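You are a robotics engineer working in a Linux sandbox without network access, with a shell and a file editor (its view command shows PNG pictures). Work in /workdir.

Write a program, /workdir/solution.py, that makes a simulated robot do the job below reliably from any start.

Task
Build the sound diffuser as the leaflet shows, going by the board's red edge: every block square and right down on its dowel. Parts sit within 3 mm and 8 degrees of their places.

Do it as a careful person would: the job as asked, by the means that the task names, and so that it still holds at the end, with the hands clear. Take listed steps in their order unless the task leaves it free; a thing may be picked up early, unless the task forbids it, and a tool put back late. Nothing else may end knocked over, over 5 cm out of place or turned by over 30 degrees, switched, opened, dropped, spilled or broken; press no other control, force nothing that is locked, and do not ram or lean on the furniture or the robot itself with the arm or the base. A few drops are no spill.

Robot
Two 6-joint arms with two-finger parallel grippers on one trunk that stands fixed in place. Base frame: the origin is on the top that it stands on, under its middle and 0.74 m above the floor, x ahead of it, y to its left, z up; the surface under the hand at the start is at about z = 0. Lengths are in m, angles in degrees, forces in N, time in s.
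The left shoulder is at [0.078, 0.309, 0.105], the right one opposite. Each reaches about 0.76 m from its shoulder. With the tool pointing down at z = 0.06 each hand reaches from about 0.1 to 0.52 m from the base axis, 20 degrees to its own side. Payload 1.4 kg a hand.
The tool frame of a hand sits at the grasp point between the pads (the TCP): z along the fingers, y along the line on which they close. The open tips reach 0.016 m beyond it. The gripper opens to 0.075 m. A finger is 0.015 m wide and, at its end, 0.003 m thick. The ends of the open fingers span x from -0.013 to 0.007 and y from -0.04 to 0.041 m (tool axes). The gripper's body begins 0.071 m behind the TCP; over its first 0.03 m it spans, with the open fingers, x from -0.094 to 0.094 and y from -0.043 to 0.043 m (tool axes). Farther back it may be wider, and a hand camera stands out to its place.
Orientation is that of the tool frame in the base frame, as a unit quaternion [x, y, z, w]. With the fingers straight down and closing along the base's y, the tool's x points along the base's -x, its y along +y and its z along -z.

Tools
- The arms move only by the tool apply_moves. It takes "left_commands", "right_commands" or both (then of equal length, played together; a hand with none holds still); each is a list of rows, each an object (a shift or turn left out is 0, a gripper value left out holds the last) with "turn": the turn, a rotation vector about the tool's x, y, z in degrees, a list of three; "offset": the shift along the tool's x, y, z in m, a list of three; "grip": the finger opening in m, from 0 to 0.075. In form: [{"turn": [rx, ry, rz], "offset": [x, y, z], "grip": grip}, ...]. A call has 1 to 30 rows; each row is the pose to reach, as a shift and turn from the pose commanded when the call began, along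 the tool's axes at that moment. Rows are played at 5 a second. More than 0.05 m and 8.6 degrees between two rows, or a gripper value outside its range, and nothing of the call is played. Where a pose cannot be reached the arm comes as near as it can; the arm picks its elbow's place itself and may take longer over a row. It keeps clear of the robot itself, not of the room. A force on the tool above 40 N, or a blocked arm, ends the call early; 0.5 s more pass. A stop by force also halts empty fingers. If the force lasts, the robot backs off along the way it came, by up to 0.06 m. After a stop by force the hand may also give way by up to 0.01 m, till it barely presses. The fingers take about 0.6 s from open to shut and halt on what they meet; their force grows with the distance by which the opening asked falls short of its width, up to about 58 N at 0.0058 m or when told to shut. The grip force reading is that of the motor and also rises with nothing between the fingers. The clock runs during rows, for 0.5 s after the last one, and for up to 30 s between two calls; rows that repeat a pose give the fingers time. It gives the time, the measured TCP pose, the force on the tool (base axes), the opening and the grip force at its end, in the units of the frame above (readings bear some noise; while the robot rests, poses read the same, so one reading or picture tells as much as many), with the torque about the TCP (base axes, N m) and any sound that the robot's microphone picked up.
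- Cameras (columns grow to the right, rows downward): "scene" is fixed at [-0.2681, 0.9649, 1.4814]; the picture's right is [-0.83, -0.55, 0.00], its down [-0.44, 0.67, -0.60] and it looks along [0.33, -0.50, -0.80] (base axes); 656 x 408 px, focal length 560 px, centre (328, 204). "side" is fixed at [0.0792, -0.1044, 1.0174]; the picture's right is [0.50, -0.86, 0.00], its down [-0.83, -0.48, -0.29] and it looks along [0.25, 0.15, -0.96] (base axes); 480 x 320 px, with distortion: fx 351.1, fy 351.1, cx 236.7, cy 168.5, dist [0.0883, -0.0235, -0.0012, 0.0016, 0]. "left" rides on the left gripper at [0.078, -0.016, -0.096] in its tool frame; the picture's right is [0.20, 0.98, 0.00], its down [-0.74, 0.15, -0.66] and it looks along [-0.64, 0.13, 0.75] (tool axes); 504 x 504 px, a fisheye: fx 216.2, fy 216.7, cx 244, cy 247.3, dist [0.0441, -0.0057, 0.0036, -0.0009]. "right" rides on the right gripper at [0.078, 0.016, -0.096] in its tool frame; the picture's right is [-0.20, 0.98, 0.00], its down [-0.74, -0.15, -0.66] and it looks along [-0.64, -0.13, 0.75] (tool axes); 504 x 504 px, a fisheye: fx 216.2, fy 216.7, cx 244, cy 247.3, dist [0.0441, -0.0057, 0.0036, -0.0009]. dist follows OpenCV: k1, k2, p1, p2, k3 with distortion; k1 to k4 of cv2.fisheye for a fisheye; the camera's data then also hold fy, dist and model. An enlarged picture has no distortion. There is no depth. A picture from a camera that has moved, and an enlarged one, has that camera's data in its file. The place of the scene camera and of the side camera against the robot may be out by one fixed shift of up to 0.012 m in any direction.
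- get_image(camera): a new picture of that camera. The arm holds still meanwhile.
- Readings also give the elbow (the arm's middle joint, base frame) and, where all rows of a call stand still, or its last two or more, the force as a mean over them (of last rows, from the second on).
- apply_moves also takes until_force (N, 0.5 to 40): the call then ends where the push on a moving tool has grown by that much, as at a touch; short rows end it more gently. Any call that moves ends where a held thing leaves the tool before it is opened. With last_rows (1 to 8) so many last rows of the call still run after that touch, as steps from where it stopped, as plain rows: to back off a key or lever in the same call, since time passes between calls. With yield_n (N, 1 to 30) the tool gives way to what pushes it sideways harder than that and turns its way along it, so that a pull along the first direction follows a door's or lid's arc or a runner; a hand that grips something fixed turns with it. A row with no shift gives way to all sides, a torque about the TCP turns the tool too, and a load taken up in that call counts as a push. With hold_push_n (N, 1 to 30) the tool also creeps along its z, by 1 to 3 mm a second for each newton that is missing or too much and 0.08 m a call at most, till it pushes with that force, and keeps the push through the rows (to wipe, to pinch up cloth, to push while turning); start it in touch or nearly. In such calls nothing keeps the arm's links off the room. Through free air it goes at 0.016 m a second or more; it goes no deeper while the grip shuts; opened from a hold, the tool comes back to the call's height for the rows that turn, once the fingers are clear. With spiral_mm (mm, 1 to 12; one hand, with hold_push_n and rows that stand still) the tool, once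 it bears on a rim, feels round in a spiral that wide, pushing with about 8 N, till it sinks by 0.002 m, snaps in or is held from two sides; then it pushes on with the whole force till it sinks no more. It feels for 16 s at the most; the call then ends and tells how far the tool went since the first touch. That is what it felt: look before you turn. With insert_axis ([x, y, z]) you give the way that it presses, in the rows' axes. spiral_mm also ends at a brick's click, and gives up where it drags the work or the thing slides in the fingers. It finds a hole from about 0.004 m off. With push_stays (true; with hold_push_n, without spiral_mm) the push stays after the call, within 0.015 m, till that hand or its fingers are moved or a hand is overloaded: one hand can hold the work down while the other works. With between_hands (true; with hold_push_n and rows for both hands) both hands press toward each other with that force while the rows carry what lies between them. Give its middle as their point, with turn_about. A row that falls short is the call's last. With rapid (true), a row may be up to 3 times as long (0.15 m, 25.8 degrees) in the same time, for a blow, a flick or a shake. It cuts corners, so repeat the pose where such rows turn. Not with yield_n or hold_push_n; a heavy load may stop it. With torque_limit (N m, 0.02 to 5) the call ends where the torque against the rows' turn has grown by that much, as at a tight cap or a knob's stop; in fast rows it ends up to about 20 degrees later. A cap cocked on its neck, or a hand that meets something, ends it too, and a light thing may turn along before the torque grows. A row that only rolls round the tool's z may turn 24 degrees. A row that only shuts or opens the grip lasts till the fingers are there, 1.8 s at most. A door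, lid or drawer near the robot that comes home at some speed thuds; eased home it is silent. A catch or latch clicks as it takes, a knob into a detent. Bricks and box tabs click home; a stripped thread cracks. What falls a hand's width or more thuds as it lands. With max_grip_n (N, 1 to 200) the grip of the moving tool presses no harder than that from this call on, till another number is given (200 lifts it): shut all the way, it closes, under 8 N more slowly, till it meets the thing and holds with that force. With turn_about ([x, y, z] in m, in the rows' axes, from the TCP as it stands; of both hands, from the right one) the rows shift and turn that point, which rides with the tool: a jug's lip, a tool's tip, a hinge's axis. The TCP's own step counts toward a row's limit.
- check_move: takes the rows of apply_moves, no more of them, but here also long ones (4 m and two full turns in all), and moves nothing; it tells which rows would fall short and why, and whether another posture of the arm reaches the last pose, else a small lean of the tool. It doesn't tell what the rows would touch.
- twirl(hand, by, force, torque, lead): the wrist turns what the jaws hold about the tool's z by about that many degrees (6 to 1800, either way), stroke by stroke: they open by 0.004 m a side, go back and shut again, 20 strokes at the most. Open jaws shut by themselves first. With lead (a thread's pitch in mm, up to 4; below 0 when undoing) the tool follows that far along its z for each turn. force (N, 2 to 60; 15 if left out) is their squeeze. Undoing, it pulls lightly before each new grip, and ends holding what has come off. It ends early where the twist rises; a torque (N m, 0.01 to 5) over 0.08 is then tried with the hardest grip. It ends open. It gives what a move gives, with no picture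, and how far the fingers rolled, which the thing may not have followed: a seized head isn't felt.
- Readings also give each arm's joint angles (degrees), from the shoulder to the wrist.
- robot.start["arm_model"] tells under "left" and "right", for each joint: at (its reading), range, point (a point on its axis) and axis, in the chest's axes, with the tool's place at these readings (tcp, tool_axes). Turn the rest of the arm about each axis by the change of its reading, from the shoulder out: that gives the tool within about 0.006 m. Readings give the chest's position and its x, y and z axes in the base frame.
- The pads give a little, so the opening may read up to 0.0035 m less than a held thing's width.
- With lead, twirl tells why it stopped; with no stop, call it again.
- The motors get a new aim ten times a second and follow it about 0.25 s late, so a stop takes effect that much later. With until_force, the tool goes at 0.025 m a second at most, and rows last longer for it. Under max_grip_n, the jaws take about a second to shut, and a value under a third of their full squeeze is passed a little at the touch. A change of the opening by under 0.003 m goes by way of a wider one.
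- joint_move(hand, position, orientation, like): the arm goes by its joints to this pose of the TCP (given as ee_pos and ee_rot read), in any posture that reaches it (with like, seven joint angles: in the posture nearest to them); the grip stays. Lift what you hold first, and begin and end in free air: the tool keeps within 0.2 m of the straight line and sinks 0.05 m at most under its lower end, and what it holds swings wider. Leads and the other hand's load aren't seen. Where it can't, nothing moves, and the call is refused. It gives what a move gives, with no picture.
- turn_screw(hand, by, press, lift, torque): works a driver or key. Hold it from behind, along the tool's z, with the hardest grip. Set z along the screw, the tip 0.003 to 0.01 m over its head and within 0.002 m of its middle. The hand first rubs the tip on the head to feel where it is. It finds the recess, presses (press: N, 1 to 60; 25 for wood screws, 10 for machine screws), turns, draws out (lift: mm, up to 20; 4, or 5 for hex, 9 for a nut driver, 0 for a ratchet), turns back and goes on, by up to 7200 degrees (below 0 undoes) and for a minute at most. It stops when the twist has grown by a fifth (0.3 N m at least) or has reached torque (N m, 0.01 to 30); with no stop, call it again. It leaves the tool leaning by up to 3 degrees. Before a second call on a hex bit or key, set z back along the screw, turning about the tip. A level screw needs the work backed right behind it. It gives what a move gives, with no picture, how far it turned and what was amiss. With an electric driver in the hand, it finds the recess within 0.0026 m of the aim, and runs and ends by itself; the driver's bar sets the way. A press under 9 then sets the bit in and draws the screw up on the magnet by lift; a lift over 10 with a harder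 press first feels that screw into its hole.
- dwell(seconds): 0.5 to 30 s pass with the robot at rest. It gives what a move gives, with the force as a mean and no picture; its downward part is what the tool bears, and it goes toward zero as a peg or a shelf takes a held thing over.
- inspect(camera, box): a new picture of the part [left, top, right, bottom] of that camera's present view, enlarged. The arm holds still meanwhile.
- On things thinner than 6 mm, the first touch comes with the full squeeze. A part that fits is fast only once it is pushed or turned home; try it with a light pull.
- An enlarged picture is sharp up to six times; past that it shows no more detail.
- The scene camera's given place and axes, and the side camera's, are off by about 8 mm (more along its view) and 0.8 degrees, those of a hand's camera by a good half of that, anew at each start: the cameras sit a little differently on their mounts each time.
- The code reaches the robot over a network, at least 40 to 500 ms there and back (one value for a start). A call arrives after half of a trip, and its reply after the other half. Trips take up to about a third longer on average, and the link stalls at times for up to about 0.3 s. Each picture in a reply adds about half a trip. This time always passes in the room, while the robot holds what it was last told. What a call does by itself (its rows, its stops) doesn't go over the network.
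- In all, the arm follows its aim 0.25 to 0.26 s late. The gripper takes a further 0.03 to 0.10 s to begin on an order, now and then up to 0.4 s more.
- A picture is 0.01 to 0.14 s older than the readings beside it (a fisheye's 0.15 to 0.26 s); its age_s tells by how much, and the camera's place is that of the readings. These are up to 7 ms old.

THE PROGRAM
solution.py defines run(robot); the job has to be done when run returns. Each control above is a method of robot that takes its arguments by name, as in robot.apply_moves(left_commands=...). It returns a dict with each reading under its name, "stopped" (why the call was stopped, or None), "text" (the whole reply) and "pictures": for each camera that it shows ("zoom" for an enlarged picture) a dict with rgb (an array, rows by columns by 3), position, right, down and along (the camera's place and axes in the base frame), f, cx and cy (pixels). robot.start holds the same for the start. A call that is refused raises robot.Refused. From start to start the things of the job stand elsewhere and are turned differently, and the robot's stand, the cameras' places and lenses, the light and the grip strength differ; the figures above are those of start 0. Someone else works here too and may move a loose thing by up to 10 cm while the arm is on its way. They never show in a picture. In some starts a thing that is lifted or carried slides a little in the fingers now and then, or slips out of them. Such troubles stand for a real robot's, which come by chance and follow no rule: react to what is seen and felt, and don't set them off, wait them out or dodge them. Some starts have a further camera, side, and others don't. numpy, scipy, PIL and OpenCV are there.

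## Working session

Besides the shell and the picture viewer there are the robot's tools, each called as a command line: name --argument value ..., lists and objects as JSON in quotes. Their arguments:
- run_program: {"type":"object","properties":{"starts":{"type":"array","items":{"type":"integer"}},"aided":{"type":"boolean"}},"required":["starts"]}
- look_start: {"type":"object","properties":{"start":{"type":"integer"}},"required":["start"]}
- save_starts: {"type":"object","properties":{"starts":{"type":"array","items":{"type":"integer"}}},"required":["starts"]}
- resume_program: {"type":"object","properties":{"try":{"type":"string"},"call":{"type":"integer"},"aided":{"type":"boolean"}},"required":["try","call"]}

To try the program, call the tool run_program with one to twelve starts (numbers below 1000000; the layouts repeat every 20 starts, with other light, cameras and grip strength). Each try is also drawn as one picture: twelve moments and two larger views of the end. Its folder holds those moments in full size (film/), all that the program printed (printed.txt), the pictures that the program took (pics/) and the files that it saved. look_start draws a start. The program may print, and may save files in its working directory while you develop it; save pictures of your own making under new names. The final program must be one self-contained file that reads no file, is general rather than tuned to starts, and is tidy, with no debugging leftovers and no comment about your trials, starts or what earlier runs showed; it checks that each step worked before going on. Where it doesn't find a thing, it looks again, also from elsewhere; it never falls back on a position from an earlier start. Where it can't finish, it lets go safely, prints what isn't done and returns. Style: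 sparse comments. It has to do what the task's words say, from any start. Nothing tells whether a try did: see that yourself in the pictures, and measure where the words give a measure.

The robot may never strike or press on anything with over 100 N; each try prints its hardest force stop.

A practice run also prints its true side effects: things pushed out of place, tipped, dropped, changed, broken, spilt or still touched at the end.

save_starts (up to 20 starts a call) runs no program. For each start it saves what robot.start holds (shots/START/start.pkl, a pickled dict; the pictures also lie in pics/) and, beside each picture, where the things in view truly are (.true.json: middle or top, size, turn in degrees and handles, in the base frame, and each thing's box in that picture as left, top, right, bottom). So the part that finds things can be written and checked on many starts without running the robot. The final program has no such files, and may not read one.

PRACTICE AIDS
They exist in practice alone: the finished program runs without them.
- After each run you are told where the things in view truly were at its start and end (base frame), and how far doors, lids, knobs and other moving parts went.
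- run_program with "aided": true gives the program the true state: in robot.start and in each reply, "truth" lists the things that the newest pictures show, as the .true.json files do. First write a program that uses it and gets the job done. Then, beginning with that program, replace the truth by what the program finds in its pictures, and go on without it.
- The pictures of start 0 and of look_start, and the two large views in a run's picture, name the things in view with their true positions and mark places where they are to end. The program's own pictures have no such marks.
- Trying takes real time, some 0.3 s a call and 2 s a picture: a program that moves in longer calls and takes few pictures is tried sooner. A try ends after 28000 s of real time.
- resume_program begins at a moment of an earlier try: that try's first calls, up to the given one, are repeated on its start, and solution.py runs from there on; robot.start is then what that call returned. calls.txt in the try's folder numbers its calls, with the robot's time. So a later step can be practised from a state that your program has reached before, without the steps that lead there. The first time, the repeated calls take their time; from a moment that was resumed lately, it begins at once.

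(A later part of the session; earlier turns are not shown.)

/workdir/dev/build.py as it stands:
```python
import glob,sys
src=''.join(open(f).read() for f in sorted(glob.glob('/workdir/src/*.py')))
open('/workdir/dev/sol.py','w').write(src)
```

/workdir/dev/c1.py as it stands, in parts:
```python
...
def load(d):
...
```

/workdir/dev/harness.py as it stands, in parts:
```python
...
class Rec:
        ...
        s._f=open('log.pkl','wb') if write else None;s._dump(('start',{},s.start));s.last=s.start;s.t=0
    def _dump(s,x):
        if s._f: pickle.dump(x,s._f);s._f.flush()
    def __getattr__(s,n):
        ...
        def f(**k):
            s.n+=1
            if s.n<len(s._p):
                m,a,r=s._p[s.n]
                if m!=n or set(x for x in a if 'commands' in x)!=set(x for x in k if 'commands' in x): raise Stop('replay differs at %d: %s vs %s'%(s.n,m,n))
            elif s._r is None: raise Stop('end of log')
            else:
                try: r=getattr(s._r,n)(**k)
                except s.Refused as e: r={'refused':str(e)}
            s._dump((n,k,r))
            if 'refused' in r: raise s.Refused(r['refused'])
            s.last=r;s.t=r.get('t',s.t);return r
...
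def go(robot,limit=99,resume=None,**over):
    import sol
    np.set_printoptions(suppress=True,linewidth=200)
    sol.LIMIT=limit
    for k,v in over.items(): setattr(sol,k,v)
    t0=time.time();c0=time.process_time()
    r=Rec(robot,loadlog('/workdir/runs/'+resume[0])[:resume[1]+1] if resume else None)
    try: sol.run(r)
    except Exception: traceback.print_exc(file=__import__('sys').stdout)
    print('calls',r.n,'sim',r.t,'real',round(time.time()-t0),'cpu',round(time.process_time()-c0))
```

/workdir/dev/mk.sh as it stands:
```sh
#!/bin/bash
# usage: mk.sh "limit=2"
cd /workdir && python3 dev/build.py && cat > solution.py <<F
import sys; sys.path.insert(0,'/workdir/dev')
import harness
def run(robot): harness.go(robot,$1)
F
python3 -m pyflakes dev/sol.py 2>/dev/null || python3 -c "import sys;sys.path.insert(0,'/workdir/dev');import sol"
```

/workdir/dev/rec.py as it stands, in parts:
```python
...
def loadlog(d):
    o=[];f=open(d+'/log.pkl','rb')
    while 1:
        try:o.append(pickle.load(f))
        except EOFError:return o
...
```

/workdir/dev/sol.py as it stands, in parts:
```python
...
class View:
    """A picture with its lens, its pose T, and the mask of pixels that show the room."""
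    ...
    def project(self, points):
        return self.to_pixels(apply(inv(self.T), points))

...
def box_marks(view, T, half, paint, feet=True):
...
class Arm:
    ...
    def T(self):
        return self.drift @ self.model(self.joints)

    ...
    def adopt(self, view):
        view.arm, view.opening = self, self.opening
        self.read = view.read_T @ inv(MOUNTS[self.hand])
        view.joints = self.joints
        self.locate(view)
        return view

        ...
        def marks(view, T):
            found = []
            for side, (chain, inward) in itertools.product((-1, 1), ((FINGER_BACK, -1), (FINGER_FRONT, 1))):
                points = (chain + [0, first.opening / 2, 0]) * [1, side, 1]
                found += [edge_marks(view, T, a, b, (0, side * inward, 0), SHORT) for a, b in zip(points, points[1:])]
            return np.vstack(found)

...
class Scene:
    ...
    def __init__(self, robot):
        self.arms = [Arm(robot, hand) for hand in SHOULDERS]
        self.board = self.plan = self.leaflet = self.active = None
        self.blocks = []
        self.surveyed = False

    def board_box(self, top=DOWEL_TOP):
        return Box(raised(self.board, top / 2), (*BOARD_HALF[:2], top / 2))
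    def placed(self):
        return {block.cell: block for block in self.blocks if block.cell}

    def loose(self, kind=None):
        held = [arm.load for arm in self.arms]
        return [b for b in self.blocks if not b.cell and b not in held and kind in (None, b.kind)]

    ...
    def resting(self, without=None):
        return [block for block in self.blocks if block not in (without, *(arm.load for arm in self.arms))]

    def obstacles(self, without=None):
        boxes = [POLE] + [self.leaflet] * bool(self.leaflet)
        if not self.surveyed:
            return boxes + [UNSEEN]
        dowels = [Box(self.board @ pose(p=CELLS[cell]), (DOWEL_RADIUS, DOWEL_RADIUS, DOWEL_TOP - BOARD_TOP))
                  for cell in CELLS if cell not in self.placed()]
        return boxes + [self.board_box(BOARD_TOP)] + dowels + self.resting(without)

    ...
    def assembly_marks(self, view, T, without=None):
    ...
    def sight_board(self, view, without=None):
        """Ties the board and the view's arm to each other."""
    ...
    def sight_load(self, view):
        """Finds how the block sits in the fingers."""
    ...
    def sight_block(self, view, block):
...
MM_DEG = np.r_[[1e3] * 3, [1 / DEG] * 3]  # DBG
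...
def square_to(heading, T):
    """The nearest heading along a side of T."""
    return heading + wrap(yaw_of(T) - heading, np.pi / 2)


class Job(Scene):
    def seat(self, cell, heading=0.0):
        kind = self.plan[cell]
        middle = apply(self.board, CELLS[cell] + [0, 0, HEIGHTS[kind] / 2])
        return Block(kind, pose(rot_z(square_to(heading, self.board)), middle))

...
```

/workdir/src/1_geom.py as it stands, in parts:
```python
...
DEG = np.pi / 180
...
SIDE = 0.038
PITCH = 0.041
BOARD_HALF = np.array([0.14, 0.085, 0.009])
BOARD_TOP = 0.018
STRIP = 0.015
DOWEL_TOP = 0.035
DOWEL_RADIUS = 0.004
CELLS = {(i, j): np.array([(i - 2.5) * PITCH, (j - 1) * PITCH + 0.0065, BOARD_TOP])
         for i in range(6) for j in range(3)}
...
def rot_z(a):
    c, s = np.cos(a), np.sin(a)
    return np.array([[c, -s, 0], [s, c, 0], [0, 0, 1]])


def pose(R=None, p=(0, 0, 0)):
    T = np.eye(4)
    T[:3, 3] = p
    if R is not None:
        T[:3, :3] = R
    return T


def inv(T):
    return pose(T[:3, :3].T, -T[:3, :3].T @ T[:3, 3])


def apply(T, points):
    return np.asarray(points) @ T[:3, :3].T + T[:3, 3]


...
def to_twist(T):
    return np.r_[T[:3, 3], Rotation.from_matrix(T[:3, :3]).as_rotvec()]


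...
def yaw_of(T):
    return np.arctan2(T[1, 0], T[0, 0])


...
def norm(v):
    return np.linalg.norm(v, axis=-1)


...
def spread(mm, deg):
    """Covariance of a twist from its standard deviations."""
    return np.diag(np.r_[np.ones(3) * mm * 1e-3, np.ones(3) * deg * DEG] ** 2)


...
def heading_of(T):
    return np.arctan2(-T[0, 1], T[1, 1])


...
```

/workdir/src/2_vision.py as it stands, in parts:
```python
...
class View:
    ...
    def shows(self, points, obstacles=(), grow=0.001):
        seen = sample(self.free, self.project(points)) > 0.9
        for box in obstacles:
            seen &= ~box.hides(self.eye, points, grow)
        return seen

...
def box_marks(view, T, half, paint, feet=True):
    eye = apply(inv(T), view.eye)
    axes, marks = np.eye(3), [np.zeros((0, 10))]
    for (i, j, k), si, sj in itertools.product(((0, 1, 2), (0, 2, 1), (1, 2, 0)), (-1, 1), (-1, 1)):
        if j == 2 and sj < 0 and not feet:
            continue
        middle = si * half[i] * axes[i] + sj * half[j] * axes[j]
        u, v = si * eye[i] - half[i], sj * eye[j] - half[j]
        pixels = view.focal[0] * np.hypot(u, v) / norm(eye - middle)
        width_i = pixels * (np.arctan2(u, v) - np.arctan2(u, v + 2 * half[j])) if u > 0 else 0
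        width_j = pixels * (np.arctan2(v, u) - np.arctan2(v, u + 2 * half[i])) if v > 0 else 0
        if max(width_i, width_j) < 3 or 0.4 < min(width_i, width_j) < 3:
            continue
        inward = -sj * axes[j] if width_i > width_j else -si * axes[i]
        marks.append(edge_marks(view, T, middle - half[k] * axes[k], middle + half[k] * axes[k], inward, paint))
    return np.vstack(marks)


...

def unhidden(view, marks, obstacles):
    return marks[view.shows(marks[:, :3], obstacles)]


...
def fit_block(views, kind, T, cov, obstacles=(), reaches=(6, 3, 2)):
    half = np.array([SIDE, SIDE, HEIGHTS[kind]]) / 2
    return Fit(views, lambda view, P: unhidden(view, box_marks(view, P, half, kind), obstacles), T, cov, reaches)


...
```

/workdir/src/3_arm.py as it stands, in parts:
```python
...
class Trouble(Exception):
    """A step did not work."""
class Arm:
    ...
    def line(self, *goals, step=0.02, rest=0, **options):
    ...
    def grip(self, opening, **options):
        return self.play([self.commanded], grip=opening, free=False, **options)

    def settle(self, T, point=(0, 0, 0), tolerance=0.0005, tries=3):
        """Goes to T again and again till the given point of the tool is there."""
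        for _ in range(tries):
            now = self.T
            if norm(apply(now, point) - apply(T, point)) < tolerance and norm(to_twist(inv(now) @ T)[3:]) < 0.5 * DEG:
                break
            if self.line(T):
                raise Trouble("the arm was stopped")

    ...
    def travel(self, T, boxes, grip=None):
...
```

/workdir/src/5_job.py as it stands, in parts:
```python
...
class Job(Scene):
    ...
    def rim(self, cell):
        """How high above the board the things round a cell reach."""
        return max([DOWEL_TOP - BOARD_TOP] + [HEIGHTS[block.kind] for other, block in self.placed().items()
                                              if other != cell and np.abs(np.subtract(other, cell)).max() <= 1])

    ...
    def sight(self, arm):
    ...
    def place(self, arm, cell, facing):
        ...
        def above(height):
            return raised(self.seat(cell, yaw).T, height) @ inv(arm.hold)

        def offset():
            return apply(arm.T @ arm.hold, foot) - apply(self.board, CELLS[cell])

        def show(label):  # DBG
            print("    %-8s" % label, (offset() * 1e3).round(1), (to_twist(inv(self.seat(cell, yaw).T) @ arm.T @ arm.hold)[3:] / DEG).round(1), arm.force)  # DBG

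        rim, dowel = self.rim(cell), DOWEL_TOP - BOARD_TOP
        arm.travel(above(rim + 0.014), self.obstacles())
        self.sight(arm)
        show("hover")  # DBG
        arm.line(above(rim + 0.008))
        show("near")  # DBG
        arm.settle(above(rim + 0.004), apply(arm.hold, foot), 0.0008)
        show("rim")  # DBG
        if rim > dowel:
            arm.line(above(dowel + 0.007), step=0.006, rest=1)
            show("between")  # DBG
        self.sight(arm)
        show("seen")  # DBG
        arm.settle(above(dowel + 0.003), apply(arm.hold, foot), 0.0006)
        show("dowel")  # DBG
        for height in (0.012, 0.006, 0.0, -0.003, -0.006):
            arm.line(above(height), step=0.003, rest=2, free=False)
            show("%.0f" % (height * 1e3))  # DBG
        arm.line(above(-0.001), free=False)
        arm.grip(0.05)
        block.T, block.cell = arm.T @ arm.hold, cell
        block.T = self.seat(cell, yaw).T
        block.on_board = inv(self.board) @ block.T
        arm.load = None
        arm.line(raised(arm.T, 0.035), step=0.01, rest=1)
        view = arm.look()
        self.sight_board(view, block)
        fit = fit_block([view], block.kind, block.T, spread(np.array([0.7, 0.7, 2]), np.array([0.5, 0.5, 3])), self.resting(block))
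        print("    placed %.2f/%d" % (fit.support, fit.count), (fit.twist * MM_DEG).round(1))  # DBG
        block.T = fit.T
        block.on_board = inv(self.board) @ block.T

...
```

View /workdir/runs/009_start0/film.png

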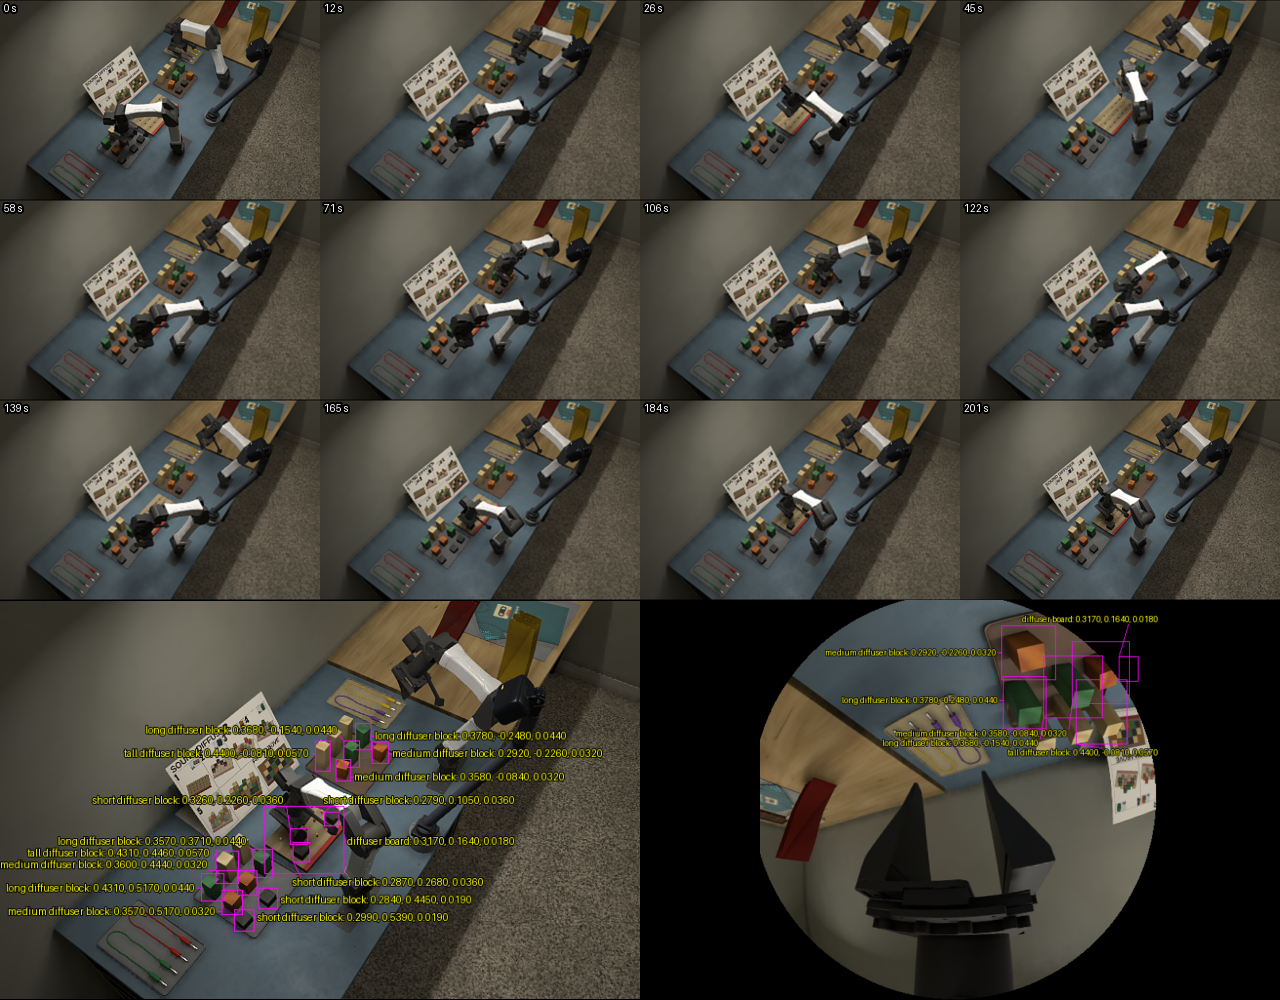

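```bash
cd /workdir && head -30 runs/009_start0/printed.txt; ls runs/009_start0/pics/*.png | tail -12; ls -l --time-style=full-iso runs/009_start0/pics/*.png | awk '{print substr($7,4,7),$9}' | sed 's/runs.*pics.//' | tr '\n' ' '; python3 -c "
import sys; sys.path.insert(0,'dev')
from rec import *
L=loadlog('runs/009_start0')
for t in L[-1][2]['truth'][:5]: print({k:v for k,v in t.items() if k not in('box','boxes')})
for l in L[-9:-1]: print(repr(l[2]['text'][:100]), [k for k in l[2] if 'sound' in k])
print(L[-5][2]['text'])
"
```

```text
  fingers right 0.98 [ 2.8 -2.5 -5. ]
  fingers left 0.98 [-3.1  5.2  0.8]
  calibration rllllllllrrrrr [0.9 1.3 1.5 1.1 1.8 1.1 1.4 0.9 0.5 0.7 1.3 1.1 1.  0.5]
  calibration rrllllllllrrrrrr [0.6 0.7 1.3 1.5 1.1 1.8 1.1 1.4 0.9 0.5 0.9 1.4 1.6 1.  1.2 0.3]
  stock [0, 0, 0, 0] 0
right short [ 0.289 -0.159] -3 22 (4, 0) 86 call 47
    block 0.53 0.88/70 [-0.1 -1.3 -0.2]
    gripped 0.037 [ 0.2  0.5 -0.5 -0.1  0.   0. ]
    load 0.89/56 [-0.3 -0.5  0.3 -0.2  0.7  0. ]
    board 1.00/140 [ 1.1  0.4  0.4  0.   0.1 -0. ]
    hover    [ 1.2 -1.3 31.1] [-0.3  1.1 -0.2] [-0.7 -1.   0.9]
    near     [ 0.9 -0.5 24. ] [-0.2  0.3 -0.2] [2.3 3.7 0. ]
    rim      [ 0.   1.5 21.4] [-0.1 -0.2  0.3] [-1.1 -2.2 -0.8]
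    load 0.88/55 [-0.4  0.1  0.2 -0.1  0.1  0. ]
    board 0.99/135 [-0.   0.5  0.3  0.1 -0.1 -0.1]
    seen     [-0.4  0.8 21.4] [-0.1 -0.2  0.4] [-1.1 -2.2 -0.8]
    dowel    [-0.8 -0.3 19.2] [-0.   0.   0.1] [2.2 3.  0.5]
    12       [-0.4  1.3 13.4] [-0.1 -0.2  0. ] [ 0.1 -0.1  1.5]
    6        [-0.7  0.9  7.9] [-0.  -0.1  0.1] [-0.7 -0.4  1.5]
    0        [-0.2  0.7  1.3] [0.1 0.  0. ] [-1.2 -2.2 -0.6]
    -3       [-0.4  0.7 -0.1] [ 0.1 -0.1  0. ] [2.7 3.3 5.2]
    -6       [-0.4  0.7 -0.6] [-0.  -0.2 -0. ] [2.5 3.  8.2]
    board 0.99/146 [-0.1 -0.2  0.3 -0.   0.1  0. ]
    placed 0.93/74 [ 0.9 -0.2 -0.6  0.  -0.3 -0.1]
left short [ 0.287 -0.083] -2 22 (0, 0) -4 call 72
    block 0.53 0.95/68 [-0.2 -0.3 -0.7]
    gripped 0.0372 [-0.2 -0.7  0.2  0.1  0.   0.1]
    load 1.00/46 [ 0.5  0.6  1.4  0.2  0.5 -0.1]
    board 0.92/199 [-0.6 -2.   0.3 -0.2  0.   0.1]
    hover    [ 1.9  0.3 32.5] [-0. -0. -0.] [-0.6  0.3  0.8]
runs/009_start0/pics/062_right.png
runs/009_start0/pics/069_right.png
runs/009_start0/pics/074_right.png
runs/009_start0/pics/088_right.png
runs/009_start0/pics/092_left.png
runs/009_start0/pics/102_left.png
runs/009_start0/pics/105_left.png
runs/009_start0/pics/115_left.png
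runs/009_start0/pics/117_left.png
runs/009_start0/pics/124_left.png
runs/009_start0/pics/130_left.png
runs/009_start0/pics/143_left.png
00:00.0 000_left.png 00:00.0 000_right.png 00:00.0 000_scene.png 00:00.0 000_side.png 00:00.0 007_right.png 00:00.0 010_right.png 00:00.0 012_right.png 00:00.0 016_left.png 00:00.0 018_left.png 00:00.0 021_left.png 00:00.0 023_left.png 00:00.0 026_left.png 00:00.0 027_zoom.png 00:00.0 030_left.png 00:00.0 032_left.png 00:00.0 035_left.png 00:00.0 037_left.png 00:00.0 040_left.png 00:00.0 042_left.png 00:00.0 046_right.png 00:00.0 049_right.png 00:00.0 051_right.png 00:00.0 054_right.png 00:00.0 056_right.png 00:00.0 059_right.png 00:00.0 062_right.png 00:00.0 069_right.png 00:00.0 074_right.png 00:00.0 088_right.png 00:00.0 092_left.png 00:00.0 102_left.png 00:00.0 105_left.png 00:00.0 115_left.png 00:00.0 117_left.png 00:00.0 124_left.png 00:00.0 130_left.png 00:00.0 143_left.png {'name': 'diffuser board', 'centre': [0.317, 0.164, 0.018], 'size': [0.28, 0.17, 0.035], 'yaw': -93.0, 'tilt': 0, 'foot_top_z': [0.0, 0.035]}
{'name': 'short diffuser block', 'centre': [0.299, 0.539, 0.019], 'size': [0.038, 0.038, 0.03], 'yaw': 174.0, 'tilt': 0, 'foot_top_z': [0.004, 0.034]}
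{'name': 'short diffuser block', 'centre': [0.287, 0.268, 0.036], 'size': [0.038, 0.038, 0.03], 'yaw': -93.0, 'tilt': 0, 'foot_top_z': [0.021, 0.051]}
{'name': 'short diffuser block', 'centre': [0.284, 0.445, 0.019], 'size': [0.038, 0.038, 0.03], 'yaw': -94.0, 'tilt': 0, 'foot_top_z': [0.004, 0.034]}
{'name': 'short diffuser block', 'centre': [0.279, 0.105, 0.036], 'size': [0.038, 0.038, 0.03], 'yaw': -3.0, 'tilt': 0, 'foot_top_z': [0.021, 0.051]}
't: 190.9\nleft_ee_pos: [0.3287, 0.2278, 0.0582]\nleft_ee_rot: [0.045, 0.983, 0.013, 0.175]\nleft_force:' []
't: 192.6\nleft_ee_pos: [0.3281, 0.2266, 0.0504]\nleft_ee_rot: [0.046, 0.984, 0.013, 0.173]\nleft_force:' []
't: 194.3\nleft_ee_pos: [0.3279, 0.2266, 0.0473]\nleft_ee_rot: [0.046, 0.984, 0.013, 0.174]\nleft_force:' []
't: 195.8\nleft_ee_pos: [0.3277, 0.2272, 0.0466]\nleft_ee_rot: [0.045, 0.983, 0.014, 0.175]\nleft_force:' []
't: 197.2\nleft_ee_pos: [0.3274, 0.2272, 0.0452]\nleft_ee_rot: [0.046, 0.983, 0.015, 0.176]\nleft_force:' []
't: 198.1\nleft_ee_pos: [0.3279, 0.2273, 0.0467]\nleft_ee_rot: [0.046, 0.983, 0.015, 0.175]\nleft_force:' []
't: 199.2\nleft_ee_pos: [0.3277, 0.2274, 0.044]\nleft_ee_rot: [0.046, 0.984, 0.016, 0.174]\nleft_force: ' []
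't: 200.8\nleft_ee_pos: [0.328, 0.2271, 0.0783]\nleft_ee_rot: [0.047, 0.984, 0.016, 0.174]\nleft_force: ' []
t: 197.2
left_ee_pos: [0.3274, 0.2272, 0.0452]
left_ee_rot: [0.046, 0.983, 0.015, 0.176]
left_force: [-4.5, 0.2, 21.6]
left_mean force: [-4.21, 0.32, 21.18]
left_torque: [-0.01, -0.25, -0.03]
left_gripper_width: 0.037
left_finger_force: 57.5
left_joint angles: [17.6, -4.3, 0.0, 127.1, 38.0, 96.8, 11.0]
left_elbow: [0.06, 0.3001, 0.368]
right_ee_pos: [0.2657, -0.3487, 0.2345]
right_ee_rot: [0.146, 0.955, -0.023, 0.257]
right_force: [0.2, 0.6, 0.4]
right_mean force: [0.33, -0.13, 0.16]
right_torque: [-0.01, 0.0, 0.01]
right_gripper_width: 0.05
right_finger_force: 0.2
right_joint angles: [-14.2, -25.2, 0.0, 100.4, 74.8, 89.7, 3.3]
right_elbow: [-0.029, -0.2771, 0.3442]
left joints allow a turn about the tool's z of: [140.0, -110.0]
chest position: [0.0001, 0.0001, 0.1051]
chest axes: [[1.0, 0.0, 0.0002], [0.0, 1.0, 0.0002], [-0.0002, -0.0002, 1.0]]
```

```bash
cd /workdir && python3 -c "
import cv2,numpy as np
o=[]
for f in ('105_left','117_left','143_left'):
    im=cv2.imread('runs/009_start0/pics/%s.png'%f)[60:260,150:350]
    o.append(cv2.resize(np.clip(im[::-1,::-1]*1.5,0,255).astype('uint8'),None,fx=2.2,fy=2.2,interpolation=cv2.INTER_CUBIC))
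cv2.imwrite('v/m.png',np.hstack(o))"; sed -n 1,12p runs/009_start0/calls.txt; tail -5 runs/009_start0/calls.txt
```

```text
1 1.3 s apply_moves
2 4.0 s apply_moves
3 5.3 s apply_moves
4 8.0 s apply_moves
5 9.5 s apply_moves
6 9.7 s get_image
7 12.1 s apply_moves
8 12.2 s get_image
9 14.6 s apply_moves
10 14.8 s get_image
11 18.4 s apply_moves
12 20.3 s apply_moves
116 197.2 s apply_moves
117 198.1 s apply_moves
118 199.2 s apply_moves
119 200.8 s apply_moves
120 201.0 s get_image
```

View /workdir/v/m.png

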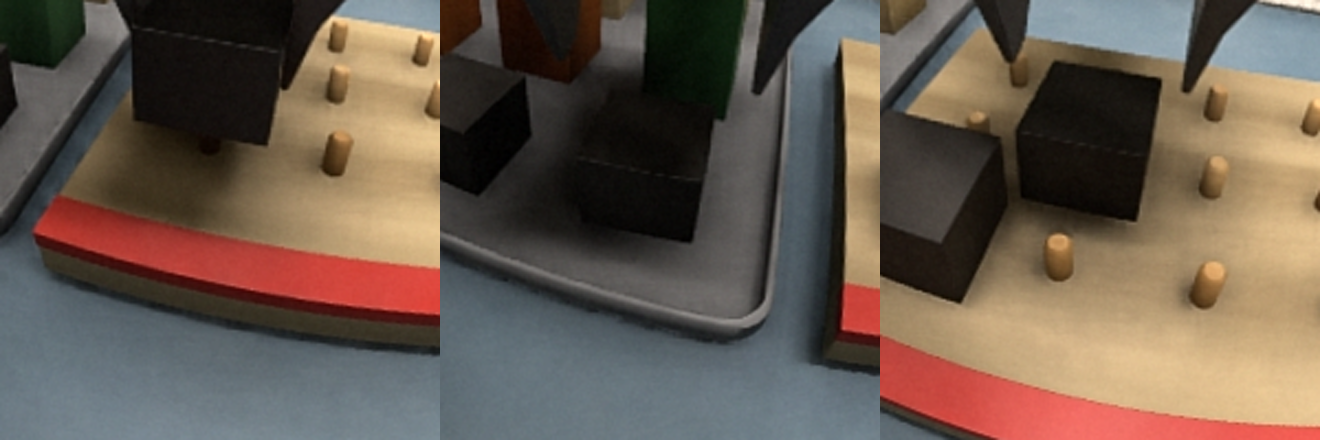

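```bash
cd /workdir && python3 - <<'E'
import re
s=open('src/1_geom.py').read()
s=s.replace("BOARD_TOP = 0.018","BOARD_TOP = 0.021").replace("PITCH + 0.0065","PITCH + 0.0062")
open('src/1_geom.py','w').write(s)
s=open('src/5_job.py').read()
a=s.index("        rim, dowel = self.rim(cell)");b=s.index("        block.T, block.cell = arm.T")
s=s[:a]+'''        rim, dowel = self.rim(cell), DOWEL_TOP - BOARD_TOP
        arm.travel(above(rim + 0.012), self.obstacles())
        for attempt in range(4):
            self.sight(arm)
            show("hover")  # DBG
            arm.settle(above(rim + 0.004), apply(arm.hold, foot), 0.0013)
            show("rim")  # DBG
            if rim > dowel:
                arm.line(above(dowel + 0.005), step=0.005, until_force=14)
                show("between")  # DBG
                if offset()[2] > dowel + 0.009:
                    arm.line(above(rim + 0.01), step=0.01)
                    continue
                self.sight(arm)
                arm.settle(above(dowel + 0.003), apply(arm.hold, foot), 0.001)
                show("dowel")  # DBG
            arm.line(above(dowel - 0.007), step=0.003, rest=1, free=False)
            show("in")  # DBG
            if offset()[2] < dowel - 0.0045:
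                arm.line(above(-0.003), step=0.004, rest=1, free=False)
                show("home")  # DBG
                if offset()[2] < 0.003:
                    break
            arm.line(above(rim + 0.01), step=0.01)
        else:
            raise Trouble("the block would not go on its dowel")
        arm.grip(0.05)
'''+s[b:]
open('src/5_job.py','w').write(s)
s=open('src/3_arm.py').read()
s=s.replace('''            if norm(apply(now, point) - apply(T, point)) < tolerance and norm(to_twist(inv(now) @ T)[3:]) < 0.5 * DEG:''','''            miss = (apply(now, point) - apply(T, point)) * [1, 1, 0.3]
            if norm(miss) < tolerance and norm(to_twist(inv(now) @ T)[3:]) < 0.8 * DEG:''')
open('src/3_arm.py','w').write(s)
s=open('dev/harness.py').read()
s=s.replace("                try: r=getattr(s._r,n)(**k)\n","                t0=time.time()\n                try: r=getattr(s._r,n)(**k);r['real']=time.time()-t0\n")
open('dev/harness.py','w').write(s)
E
dev/mk.sh ""
```

```text
(no output)
```

run_program --starts '[1]' --aided true

```text
start 1: the program ran to its end; ended at 415 s after 291 calls; force stops 0; side effects: df block8 is still touched; picture: runs/010_start1/film.png
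truly, at the start (base frame, m): diffuser board middle [0.291, 0.2, 0.018], turned -80.0 degrees; short diffuser block middle [0.237, 0.567, 0.019], turned -90.0 degrees; short diffuser block middle [0.219, -0.029, 0.019], turned -92.0 degrees; short diffuser block middle [0.234, 0.495, 0.019], turned -94.0 degrees; short diffuser block middle [0.221, -0.105, 0.019], turned -93.0 degrees; short diffuser block middle [0.238, 0.422, 0.019], turned -87.0 degrees; medium diffuser block middle [0.219, -0.178, 0.032], turned -91.0 degrees; medium diffuser block middle [0.307, 0.567, 0.032], turned -90.0 degrees; medium diffuser block middle [0.296, -0.031, 0.032], turned -94.0 degrees; medium diffuser block middle [0.31, 0.494, 0.032], turned -92.0 degrees; long diffuser block middle [0.295, -0.106, 0.044], turned -95.0 degrees; long diffuser block middle [0.307, 0.421, 0.044], turned -90.0 degrees; long diffuser block middle [0.291, -0.177, 0.044], turned -92.0 degrees; long diffuser block middle [0.381, 0.567, 0.044], turned -93.0 degrees; tall diffuser block middle [0.367, -0.033, 0.057], turned -88.0 degrees; tall diffuser block middle [0.381, 0.496, 0.057], turned -88.0 degrees
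truly, at the end (base frame, m): diffuser board middle [0.291, 0.2, 0.018], turned -80.0 degrees; short diffuser block middle [0.3, 0.181, 0.036], turned -170.0 degrees; short diffuser block middle [0.238, 0.295, 0.036], turned 11.0 degrees; short diffuser block middle [0.333, 0.229, 0.036], turned -170.0 degrees; short diffuser block middle [0.267, 0.133, 0.036], turned 10.0 degrees; short diffuser block middle [0.286, 0.262, 0.036], turned -79.0 degrees; medium diffuser block middle [0.319, 0.309, 0.049], turned 10.0 degrees; medium diffuser block middle [0.315, 0.101, 0.049], turned 101.0 degrees; medium diffuser block middle [0.253, 0.214, 0.049], turned -80.0 degrees; medium diffuser block middle [0.348, 0.148, 0.049], turned -79.0 degrees; long diffuser block middle [0.245, 0.255, 0.061], turned 11.0 degrees; long diffuser block middle [0.337, 0.188, 0.128], turned -80.0 degrees; long diffuser block middle [0.274, 0.093, 0.061], turned 11.0 degrees; long diffuser block middle [0.381, 0.567, 0.044], turned -93.0 degrees; tall diffuser block middle [0.367, -0.033, 0.057], turned -88.0 degrees; tall diffuser block middle [0.381, 0.496, 0.057], turned -88.0 degrees
0.3  0.2] [-1.8  1.2 -2.7]
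    between  [ 0.6  1.9 19. ] [ 0.3 -0.2  0.1] [0.1 0.  1.8]
    load 0.96/68 [ 1.4  0.2 -0.5  0.1 -2.1  0.2]
    board 0.96/499 [ 0.2 -0.1 -0.6  0.1  0.1  0.1]
    dowel    [ 0.6 -0.2 16.6] [-0.1 -0.1 -0.2] [-3.2  1.8 -2.6]
    in       [-0.2  0.2 12.3] [-0.  -0.2 -0.3] [ 0.6  0.4 12.1]
    load 0.95/70 [-1.3 -0.1  0.5  0.   2.1  0.1]
    board 0.96/405 [ 0.5 -0.7  0.9 -0.1 -0.  -0.3]
    hover    [-2.7 -1.2 65.1] [0.  1.9 0.3] [-2.4  0.9 -2. ]
    rim      [-0.4  0.2 60. ] [-0.1  0.2  0.1] [ 4.1 -0.6  1.1]
    between  [-0.  -0.4 20.3] [-0.1  0.2  0. ] [-0.3  0.9  0.9]
    load 0.91/68 [ 2.1  0.6 -0.8  0.3 -2.2  0.3]
    board 0.94/497 [ 0.   0.3 -0.1  0.1  0.   0.1]
    dowel    [ 1.3  0.3 16.5] [-0.1 -0.5 -0.2] [ 1.1 -1.4  0.1]
    in       [ 1.2  0.3 10.9] [ 0.  -0.3 -0.2] [-0.2 -0.8 12.4]
    load 0.98/70 [-2.1 -0.6  0.9 -0.3  2.2  0. ]
    board 0.96/413 [-0.1 -0.   0.6 -0.1 -0.1 -0. ]
    hover    [-4.1 -1.8 65.3] [ 0.1  2.4 -0.2] [-3.7  1.1 -4. ]
    rim      [-0.3  0.5 58.6] [-0.   0.2  0. ] [ 3.8 -0.3  2.5]
    between  [-1.9  0.2 18.8] [-0.1  0.2  0.2] [ 0.6 -0.5  0.6]
    load 0.79/67 [ 5.1  0.1 -2.1 -0.3 -3.  -0. ]
    board 0.96/522 [-0.4  0.4 -0.7  0.1  0.1  0.2]
    dowel    [ 3.4  0.1 17.8] [-0.  -0.5 -0.1] [ 4.  -2.2  1.7]
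    in       [ 3.4 -0.7  9.9] [-0.2 -0.7 -0.2] [-1.8  0.3  6.5]
    load 1.00/70 [-4.9 -0.1  2.3  0.2  3.1 -0. ]
    board 0.97/451 [ 0.8 -0.3 -0.1 -0.  -0.1 -0.2]
    hover    [-10.7  -0.2  66.6] [ 0.8  3.9 -0.1] [-2.8  2.  -2.8]
    rim      [-0.7  0.2 58.9] [-0.2  0.   0.1] [-0.5 -0.5 -1. ]
    between  [ 0.2 -0.4 19.3] [-0.1  0.1  0. ] [ 1.6 -0.8  1.3]
    load 0.88/68 [ 2.1  0.2 -0.7 -0.2 -2.5  0.2]
    board 0.96/491 [-0.8 -0.1 -0.7 -0.   0.1  0.2]
    dowel    [ 1.5 -1.  17.5] [-0.1 -0.4  0.2] [ 1.4 -1.7  0.3]
    in       [ 1.2  0.3 11.9] [-0.2 -0.5 -0.2] [-2.7  0.3 11.7]
Traceback (most recent call last):
  File "/workdir/dev/harness.py", line 35, in go
    try: sol.run(r)
         ~~~~~~~^^^
  File "/workdir/dev/sol.py", line 1368, in run
    Job(robot).build()
    ~~~~~~~~~~~~~~~~^^
  File "/workdir/dev/sol.py", line 1363, in build
    (self.place if isinstance(goal, tuple) else self.put_down)(arm, goal, facing)
    ~~~~~~~~~~~~~~~~~~~~~~~~~~~~~~~~~~~~~~~~~~~~~~~~~~~~~~~~~~^^^^^^^^^^^^^^^^^^^
  File "/workdir/dev/sol.py", line 1329, in place
    raise Trouble("the block would not go on its dowel")
sol.Trouble: the block would not go on its dowel
calls 291 sim 415.0 real 841 cpu 36
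```

```bash
cd /workdir && cat > dev/tm.py <<'E'
import sys; sys.path.insert(0,'/workdir/dev')
from rec import *
L=loadlog(sys.argv[1]);t=0;A=[];P=[]
for k,a,r in L[1:]:
    if k=='apply_moves': A.append((1,r['t']-t,len(list(a.values())[0]),r['real']));t=r['t']
    else: P.append(r['real'])
A=np.array(A);print('pics',len(P),np.mean(P),np.sum(P),'moves',len(A),A.sum(0),np.linalg.lstsq(A[:,:3],A[:,3],rcond=None)[0])
for c in np.array_split(A,6): print(round(c[:,3].sum()/c[:,1].sum(),2),end=' ')
E
python3 dev/tm.py runs/010_start1; echo; grep -E "^(left|right)|placed|  in |home|STOP|stock|calib|down" runs/010_start1/printed.txt | cut -c1-110 | head -70
```

```text
pics 73 1.4305605725066302 104.43092179298401 moves 218 [ 218.          415.         1195.          701.02900815] [0.86018803 0.88000655 0.12410485]
1.32 1.65 1.89 1.77 1.66 2.3 
  calibration rrllllllllrrrrrr [0.7 1.1 0.7 1.  0.8 0.6 1.9 1.6 1.  0.6 0.7 1.2 0.8 0.5 0.7 0.8]
  calibration rrllllllllrrrrrr [0.4 1.1 0.7 1.  0.9 0.6 1.9 1.6 1.  0.5 0.7 1.2 0.8 0.5 0.7 0.8]
  stock [0, 0, 0, 0] 4
right short [ 0.221 -0.106] -3 22 (4, 0) 100 call 47
    in       [ 0.5 -0.1  7.7] [-0.1 -0.1 -0.2] [-0.7 -1.4 -0.8]
    home     [ 0.3 -0.  -0.8] [-0.2 -0.2 -0.1] [1.3 2.8 3.7]
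    placed 0.98/80 [ 0.7  0.  -1.  -0.  -0.5  0.1]
left short [ 0.22  -0.029] 268 22 (0, 0) 10 call 61
    in       [0.3 1.1 8.2] [0.  0.  0.2] [-0.1 -0.2  0. ]
    home     [1.1 1.3 6.7] [0.1 0.1 0.2] [-0.8 -1.9  0.3]
    in       [1.3 0.4 9.5] [-0.3 -0.1  0.2] [-1.  -1.2  6.1]
    home     [ 0.9 -0.1  1.2] [-0.2 -0.3 -0. ] [-0.5  0.3  1.7]
    placed 0.96/68 [ 0.3 -0.5 -1.2 -0.7  0.1  0.2]
left short [0.243 0.423] 3 22 (1, 1) 10 call 83
    in       [-0.1  0.2  7.8] [-0.2 -0.2  0. ] [-0.4 -0.5  1.4]
    home     [ 0.6  1.2 -1. ] [-0.1  0.   0.2] [-0.9 -0.9 13.5]
    placed 0.94/76 [ 0.7  0.3 -1.  -0.1 -0.8  0.6]
left short [0.241 0.498] 86 22 (2, 2) 10 call 102
    in       [1.1 0.  7.1] [0.4 0.  0.1] [-1.  -0.1  1.1]
    home     [ 1.   0.6 -1.3] [ 0.3 -0.1  0.1] [ 1.1 -0.9  5.9]
    placed 0.98/72 [ 0.6 -0.1 -1.  -0.  -0.8 -0.1]
left short [0.245 0.57 ] 89 22 (3, 1) 10 call 120
    in       [1.6 1.3 6.6] [0.4 0.5 0.4] [1.3 0.2 2.2]
    home     [ 1.   1.  -1.7] [0.6 0.3 0.1] [ 0.1 -1.   7.1]
    placed 0.88/55 [ 0.2  0.4 -0.9  0.6  0.  -2. ]
left medium [ 0.218 -0.177] 269 22 (0, 2) 10 call 138
    in       [0.1 1.1 7. ] [-0.1 -0.2  0. ] [ 0.4 -0.4  0.8]
    home     [ 0.1  1.1 -0.9] [-0.1 -0.2  0. ] [ 1.2 -1.9  9.1]
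    placed 1.00/75 [ 0.2 -0.2 -0.7 -0.9 -0.  -0.2]
left medium [ 0.297 -0.031] 356 22 (2, 0) 10 call 155
    in       [-0.   1.3  6.6] [-0.6 -0.4 -0. ] [ 2.3 -0.1  1.8]
    home     [ 0.3  1.4 -1.4] [-0.6 -0.4 -0.1] [-2.7  1.9 13.3]
    placed 0.97/78 [ 0.3 -0.3 -0.6  0.1 -0.  -0.3]
left medium [0.318 0.496] -3 22 (4, 2) 10 call 173
    in       [-0.  -0.1  6.4] [-0.2 -0.1  0. ] [ 1.2 -1.5  0.7]
    home     [ 0.5 -0.2 -0.6] [-0.1 -0.  -0. ] [ 0.3 -0.8  7.1]
    placed 1.00/78 [ 0.5 -0.3 -0.8  0.  -0.7  0.6]
left medium [0.316 0.57 ] 89 22 (5, 1) 280 call 191
    in       [0.8 0.4 6.3] [0.2 0.1 0.1] [ 0.6 -1.8  1.5]
    home     [ 0.6  0.5 -0.8] [ 0.4 -0.   0.2] [ 0.5 -0.8 11.2]
    placed 1.00/78 [ 0.2  0.2 -0.7  0.3  0.2 -0.1]
right long [ 0.29  -0.177] -3 30 (5, 0) 100 call 209
    in       [0.1 0.2 9.1] [-0.3 -0.1 -0.1] [0.2 0.3 1.6]
    home     [ 0.7  0.3 -0.9] [-0.4 -0.2 -0.1] [2.6 2.4 5. ]
    placed 0.99/91 [ 0.7  0.2 -0.6  0.1 -0.6  0.6]
left long [ 0.295 -0.107] 265 22 (1, 0) 10 call 228
    in       [-0.   0.8  8.5] [-0.2  0.1  0.1] [ 0.6 -0.8  0.9]
    home     [ 0.5  1.  -0.8] [-0.3  0.1  0.2] [-0.5 -0.6  2.8]
    placed 0.97/77 [ 0.5 -0.2 -0.6 -0.5  0.1  0.2]
left long [0.313 0.421] -1 22 (3, 2) 10 call 245
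    in       [-0.2  0.2 12.3] [-0.  -0.2 -0.3] [ 0.6  0.4 12.1]
    in       [ 1.2  0.3 10.9] [ 0.  -0.3 -0.2] [-0.2 -0.8 12.4]
    in       [ 3.4 -0.7  9.9] [-0.2 -0.7 -0.2] [-1.8  0.3  6.5]
    in       [ 1.2  0.3 11.9] [-0.2 -0.5 -0.2] [-2.7  0.3 11.7]
    (self.place if isinstance(goal, tuple) else self.put_down)(arm, goal, facing)
```

```bash
cd /workdir && python3 - <<'E'
s=open('dev/harness.py').read()
s=s.replace("            s._dump((n,k,r))\n","            if n=='get_image' and 'job' in s.__dict__: r['state']=pickle.dumps(s.job)\n            s._dump((n,k,r))\n")
s=s.replace("    def _dump(s,x):","    def __reduce__(s): return (dict,())\n    def _dump(s,x):")
s=s.replace("    sol.LIMIT=limit\n","    sol.LIMIT=limit;open('sol_used.txt','w').write(open(sol.__file__).read())\n")
open('dev/harness.py','w').write(s)
s=open('src/4_scene.py').read()
s=s.replace("        self.surveyed = False\n","        self.surveyed = False\n        robot.job = self  # DBG\n",1)
open('src/4_scene.py','w').write(s)
E
python3 dev/build.py
cat > dev/replay.py <<'E'
import sys,os; sys.path.insert(0,'/workdir/dev')
import harness
d=sys.argv[1];os.chdir('/tmp')
try: harness.go(None,resume=(d,10**6))
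except harness.Stop as e: print(e)
E
python3 dev/replay.py 010_start1 | tail -1; cp /tmp/log.pkl runs/010_start1/log.pkl
cat > dev/st.py <<'E'
import sys; sys.path.insert(0,'/workdir/dev')
from sol import *
import sol,pickle,glob,time
from rec import loadlog
np.set_printoptions(precision=1,suppress=True,linewidth=200)
_L={}
def LOG(d):
    if d not in _L: _L.clear();_L[d]=loadlog(glob.glob('/workdir/runs/'+d+'*')[0])
    return _L[d]
def state(d,n):
    k,a,r=LOG(d)[n];job=pickle.loads(r['state']);arm=[x for x in job.arms if x.hand==a['camera']][0]
    return job,arm,arm.adopt(View(r['pictures'][arm.hand],arm.balance))
def looks(d,lo=0,hi=10**6): return [n for n,l in enumerate(LOG(d)) if l[0]=='get_image' and lo<=n<=hi]
def draw(view,sets,box=(110,20,390,300),z=1.6,gain=1.4):
    l,t,r,b=box
    im=cv2.resize(np.clip(view.rgb[t:b,l:r,::-1]*gain,0,255).astype(np.uint8),None,fx=z,fy=z,interpolation=cv2.INTER_CUBIC)
    for m,c in zip(sets,((0,255,255),(255,0,255),(255,255,0),(0,0,255),(255,255,255))):
        for u in view.project(m[:,:3]): cv2.circle(im,tuple((((u-[l,t]+.5)*z-.5)*8).astype(int)),5,c,-1,cv2.LINE_AA,3)
    return im[::-1,::-1]
def save(ims,cols=3):
    ims=list(ims)+[0*ims[0]]*(-len(ims)%cols if len(ims)>cols else 0)
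    cv2.imwrite('/workdir/v/m.png',np.vstack([np.hstack(ims[i:i+cols]) for i in range(0,len(ims),cols)]))
E
cd dev; python3 - <<'E'
from st import *
print(looks('010',245))
o=[]
for n in looks('010',245)[1:4]:
    job,arm,v=state('010',n);job.sight_load(v);b=arm.load
    o.append(draw(v,[box_marks(v,b.T,b.half,b.kind),job.assembly_marks(v,job.board)]))
save(o)
E
```

```text
calls 291 sim 415.0 real 37 cpu 38
[245, 247, 253, 257, 262, 265, 271, 275, 281, 286]Traceback (most recent call last):
  File "<stdin>", line 5, in <module>
  File "/workdir/dev/sol.py", line 1150, in sight_load
    fit = fit_block([view], block.kind, tool @ arm.hold, cov, (), (8, 4, 2))
                            ^^^^^^^^^^
AttributeError: 'NoneType' object has no attribute 'kind'
```

View /workdir/v/m.png

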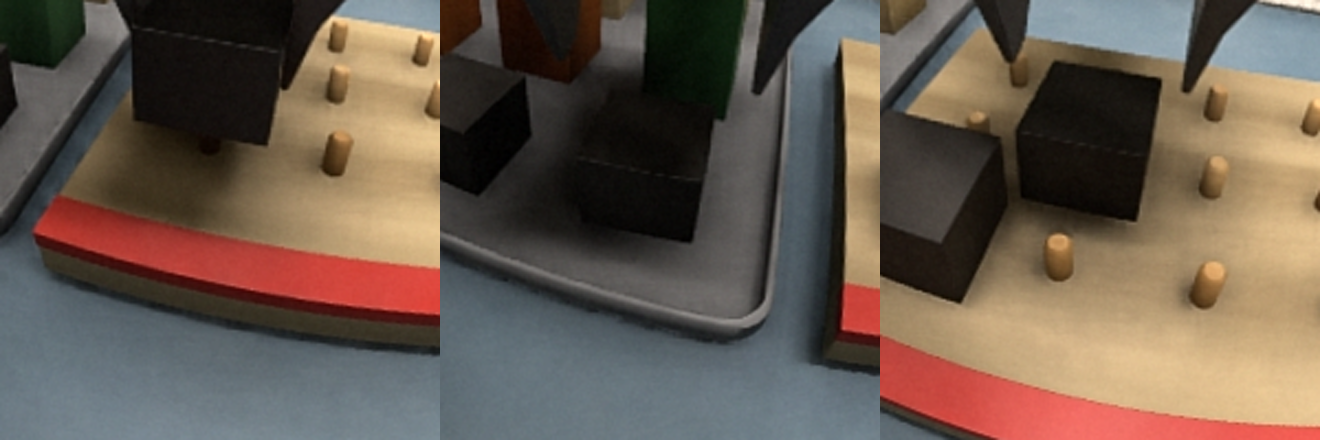

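```bash
cd /workdir/dev; python3 - <<'E'
from st import *
o=[]
for n in (253,257):
    job,arm,v=state('010',n);job.sight_load(v);job.sight_board(v);b=arm.load;b.T=v.T@inv(arm.mount)@arm.hold
    o.append(draw(v,[box_marks(v,b.T,b.half,b.kind),job.assembly_marks(v,job.board)],z=1.9))
save(o)
E
```

```text
    load 0.99/69 [0.1 0.2 0.3 0.  0.6 0.1]
    board 0.97/410 [-0.5  0.2  0.9  0.1  0.   0.1]
    load 0.96/68 [ 1.4  0.2 -0.5  0.1 -2.1  0.2]
    board 0.96/499 [ 0.2 -0.1 -0.6  0.1  0.1  0.1]
```

View /workdir/v/m.png

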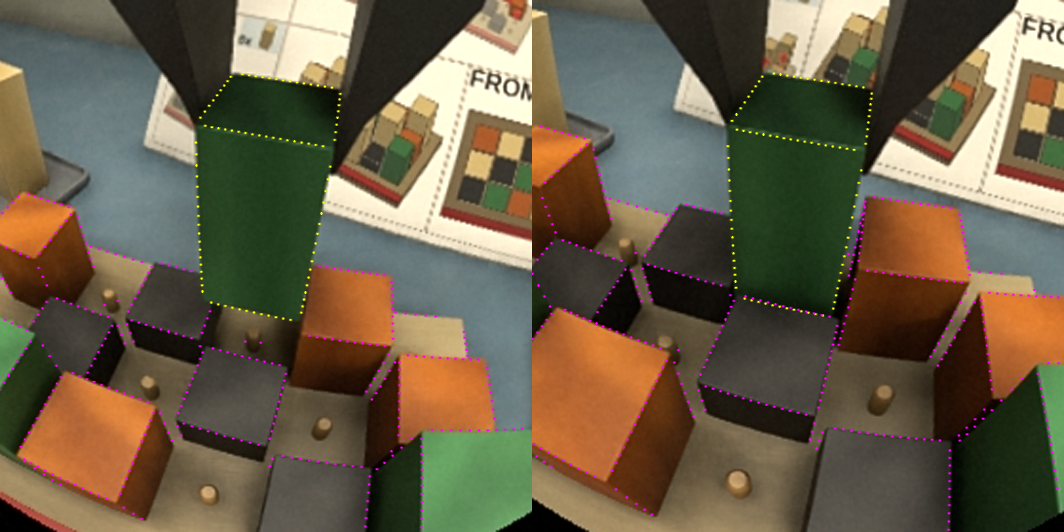

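```bash
cd /workdir && python3 - <<'E'
s=open('src/1_geom.py').read()
s=s.replace("PITCH = 0.041\n","CHAMFER = 0.0008\nPITCH = 0.041\n")
open('src/1_geom.py','w').write(s)
s=open('src/2_vision.py').read()
s=s.replace('''        inward = -sj * axes[j] if width_i > width_j else -si * axes[i]
''','''        inward = -sj * axes[j] if width_i > width_j else -si * axes[i]
        share = 0.5 if min(u, v) > 0 else float(abs(u) > abs(v))
        middle -= CHAMFER * (share * si * axes[i] + (1 - share) * sj * axes[j])
''')
s=s.replace('''def unhidden(view, marks, obstacles):
    return marks[view.shows(marks[:, :3], obstacles)]''','''def unhidden(view, marks, obstacles, grow=0.001):
    return marks[view.shows(marks[:, :3], obstacles, grow)]''')
s=s.replace("box_marks(view, P, half, kind), obstacles), T","box_marks(view, P, half, kind), obstacles, 0.002), T")
open('src/2_vision.py','w').write(s)
E
python3 dev/build.py; cd dev; cat > d1.py <<'E'
from st import *
import io,contextlib
S=[]
for n in looks('010',47,260):
    job,arm,v=state('010',n);S.append((n,))
for c in (0,0.0005,0.0008,0.0011,0.0014):
    sol.CHAMFER=c;A=[];B=[];C=[];last=None
    for n, in S:
        job,arm,v=state('010',n)
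        for b in job.placed().values(): b.T=job.seat(b.cell,yaw_of(b.T)).T;b.on_board=inv(job.board)@b.T
        with contextlib.redirect_stdout(io.StringIO()):
            if arm.load and not last:
                arm.load.T=arm.T@arm.hold;job.sight_board(v)
                f=fit_block([v],arm.load.kind,arm.T@arm.hold,spread(3,3),job.resting());A.append(np.r_[f.twist*MM_DEG,f.support*100])
            elif not arm.load and arm.opening<0.053:
                b=min(job.placed().values(),key=lambda b:norm(b.T[:2,3]-arm.T[:2,3]));job.sight_board(v,b)
                f=fit_block([v],b.kind,b.T,spread(3,3),job.resting(b));B.append(np.r_[f.twist*MM_DEG,f.support*100])
            elif not arm.load:
                b=min(job.loose(),key=lambda b:norm(b.T[:2,3]-arm.T[:2,3]));job.sight_block(v,b);b.T=pose(rot_z(square_to(heading_of(arm.T),b.T)),b.T[:3,3])
                f=fit_block([v],b.kind,b.T,spread(3,3),job.resting(b));C.append(np.r_[f.twist[:2]*1e3,(f.T[2,3]-b.half[2])*1e3,f.twist[3:]/DEG,f.support*100])
        last=arm.load
    print(c)
    for n,X in (('load',A),('placed',B),('pick',C)): print('  ',n,np.mean(X,0),np.std(X,0))
E
python3 d1.py
```

```text
Traceback (most recent call last):
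  File "/workdir/dev/d1.py", line 19, in <module>
    b=min(job.loose(),key=lambda b:norm(b.T[:2,3]-arm.T[:2,3]));job.sight_block(v,b);b.T=pose(rot_z(square_to(heading_of(arm.T),b.T)),b.T[:3,3])
ValueError: min() iterable argument is empty
```

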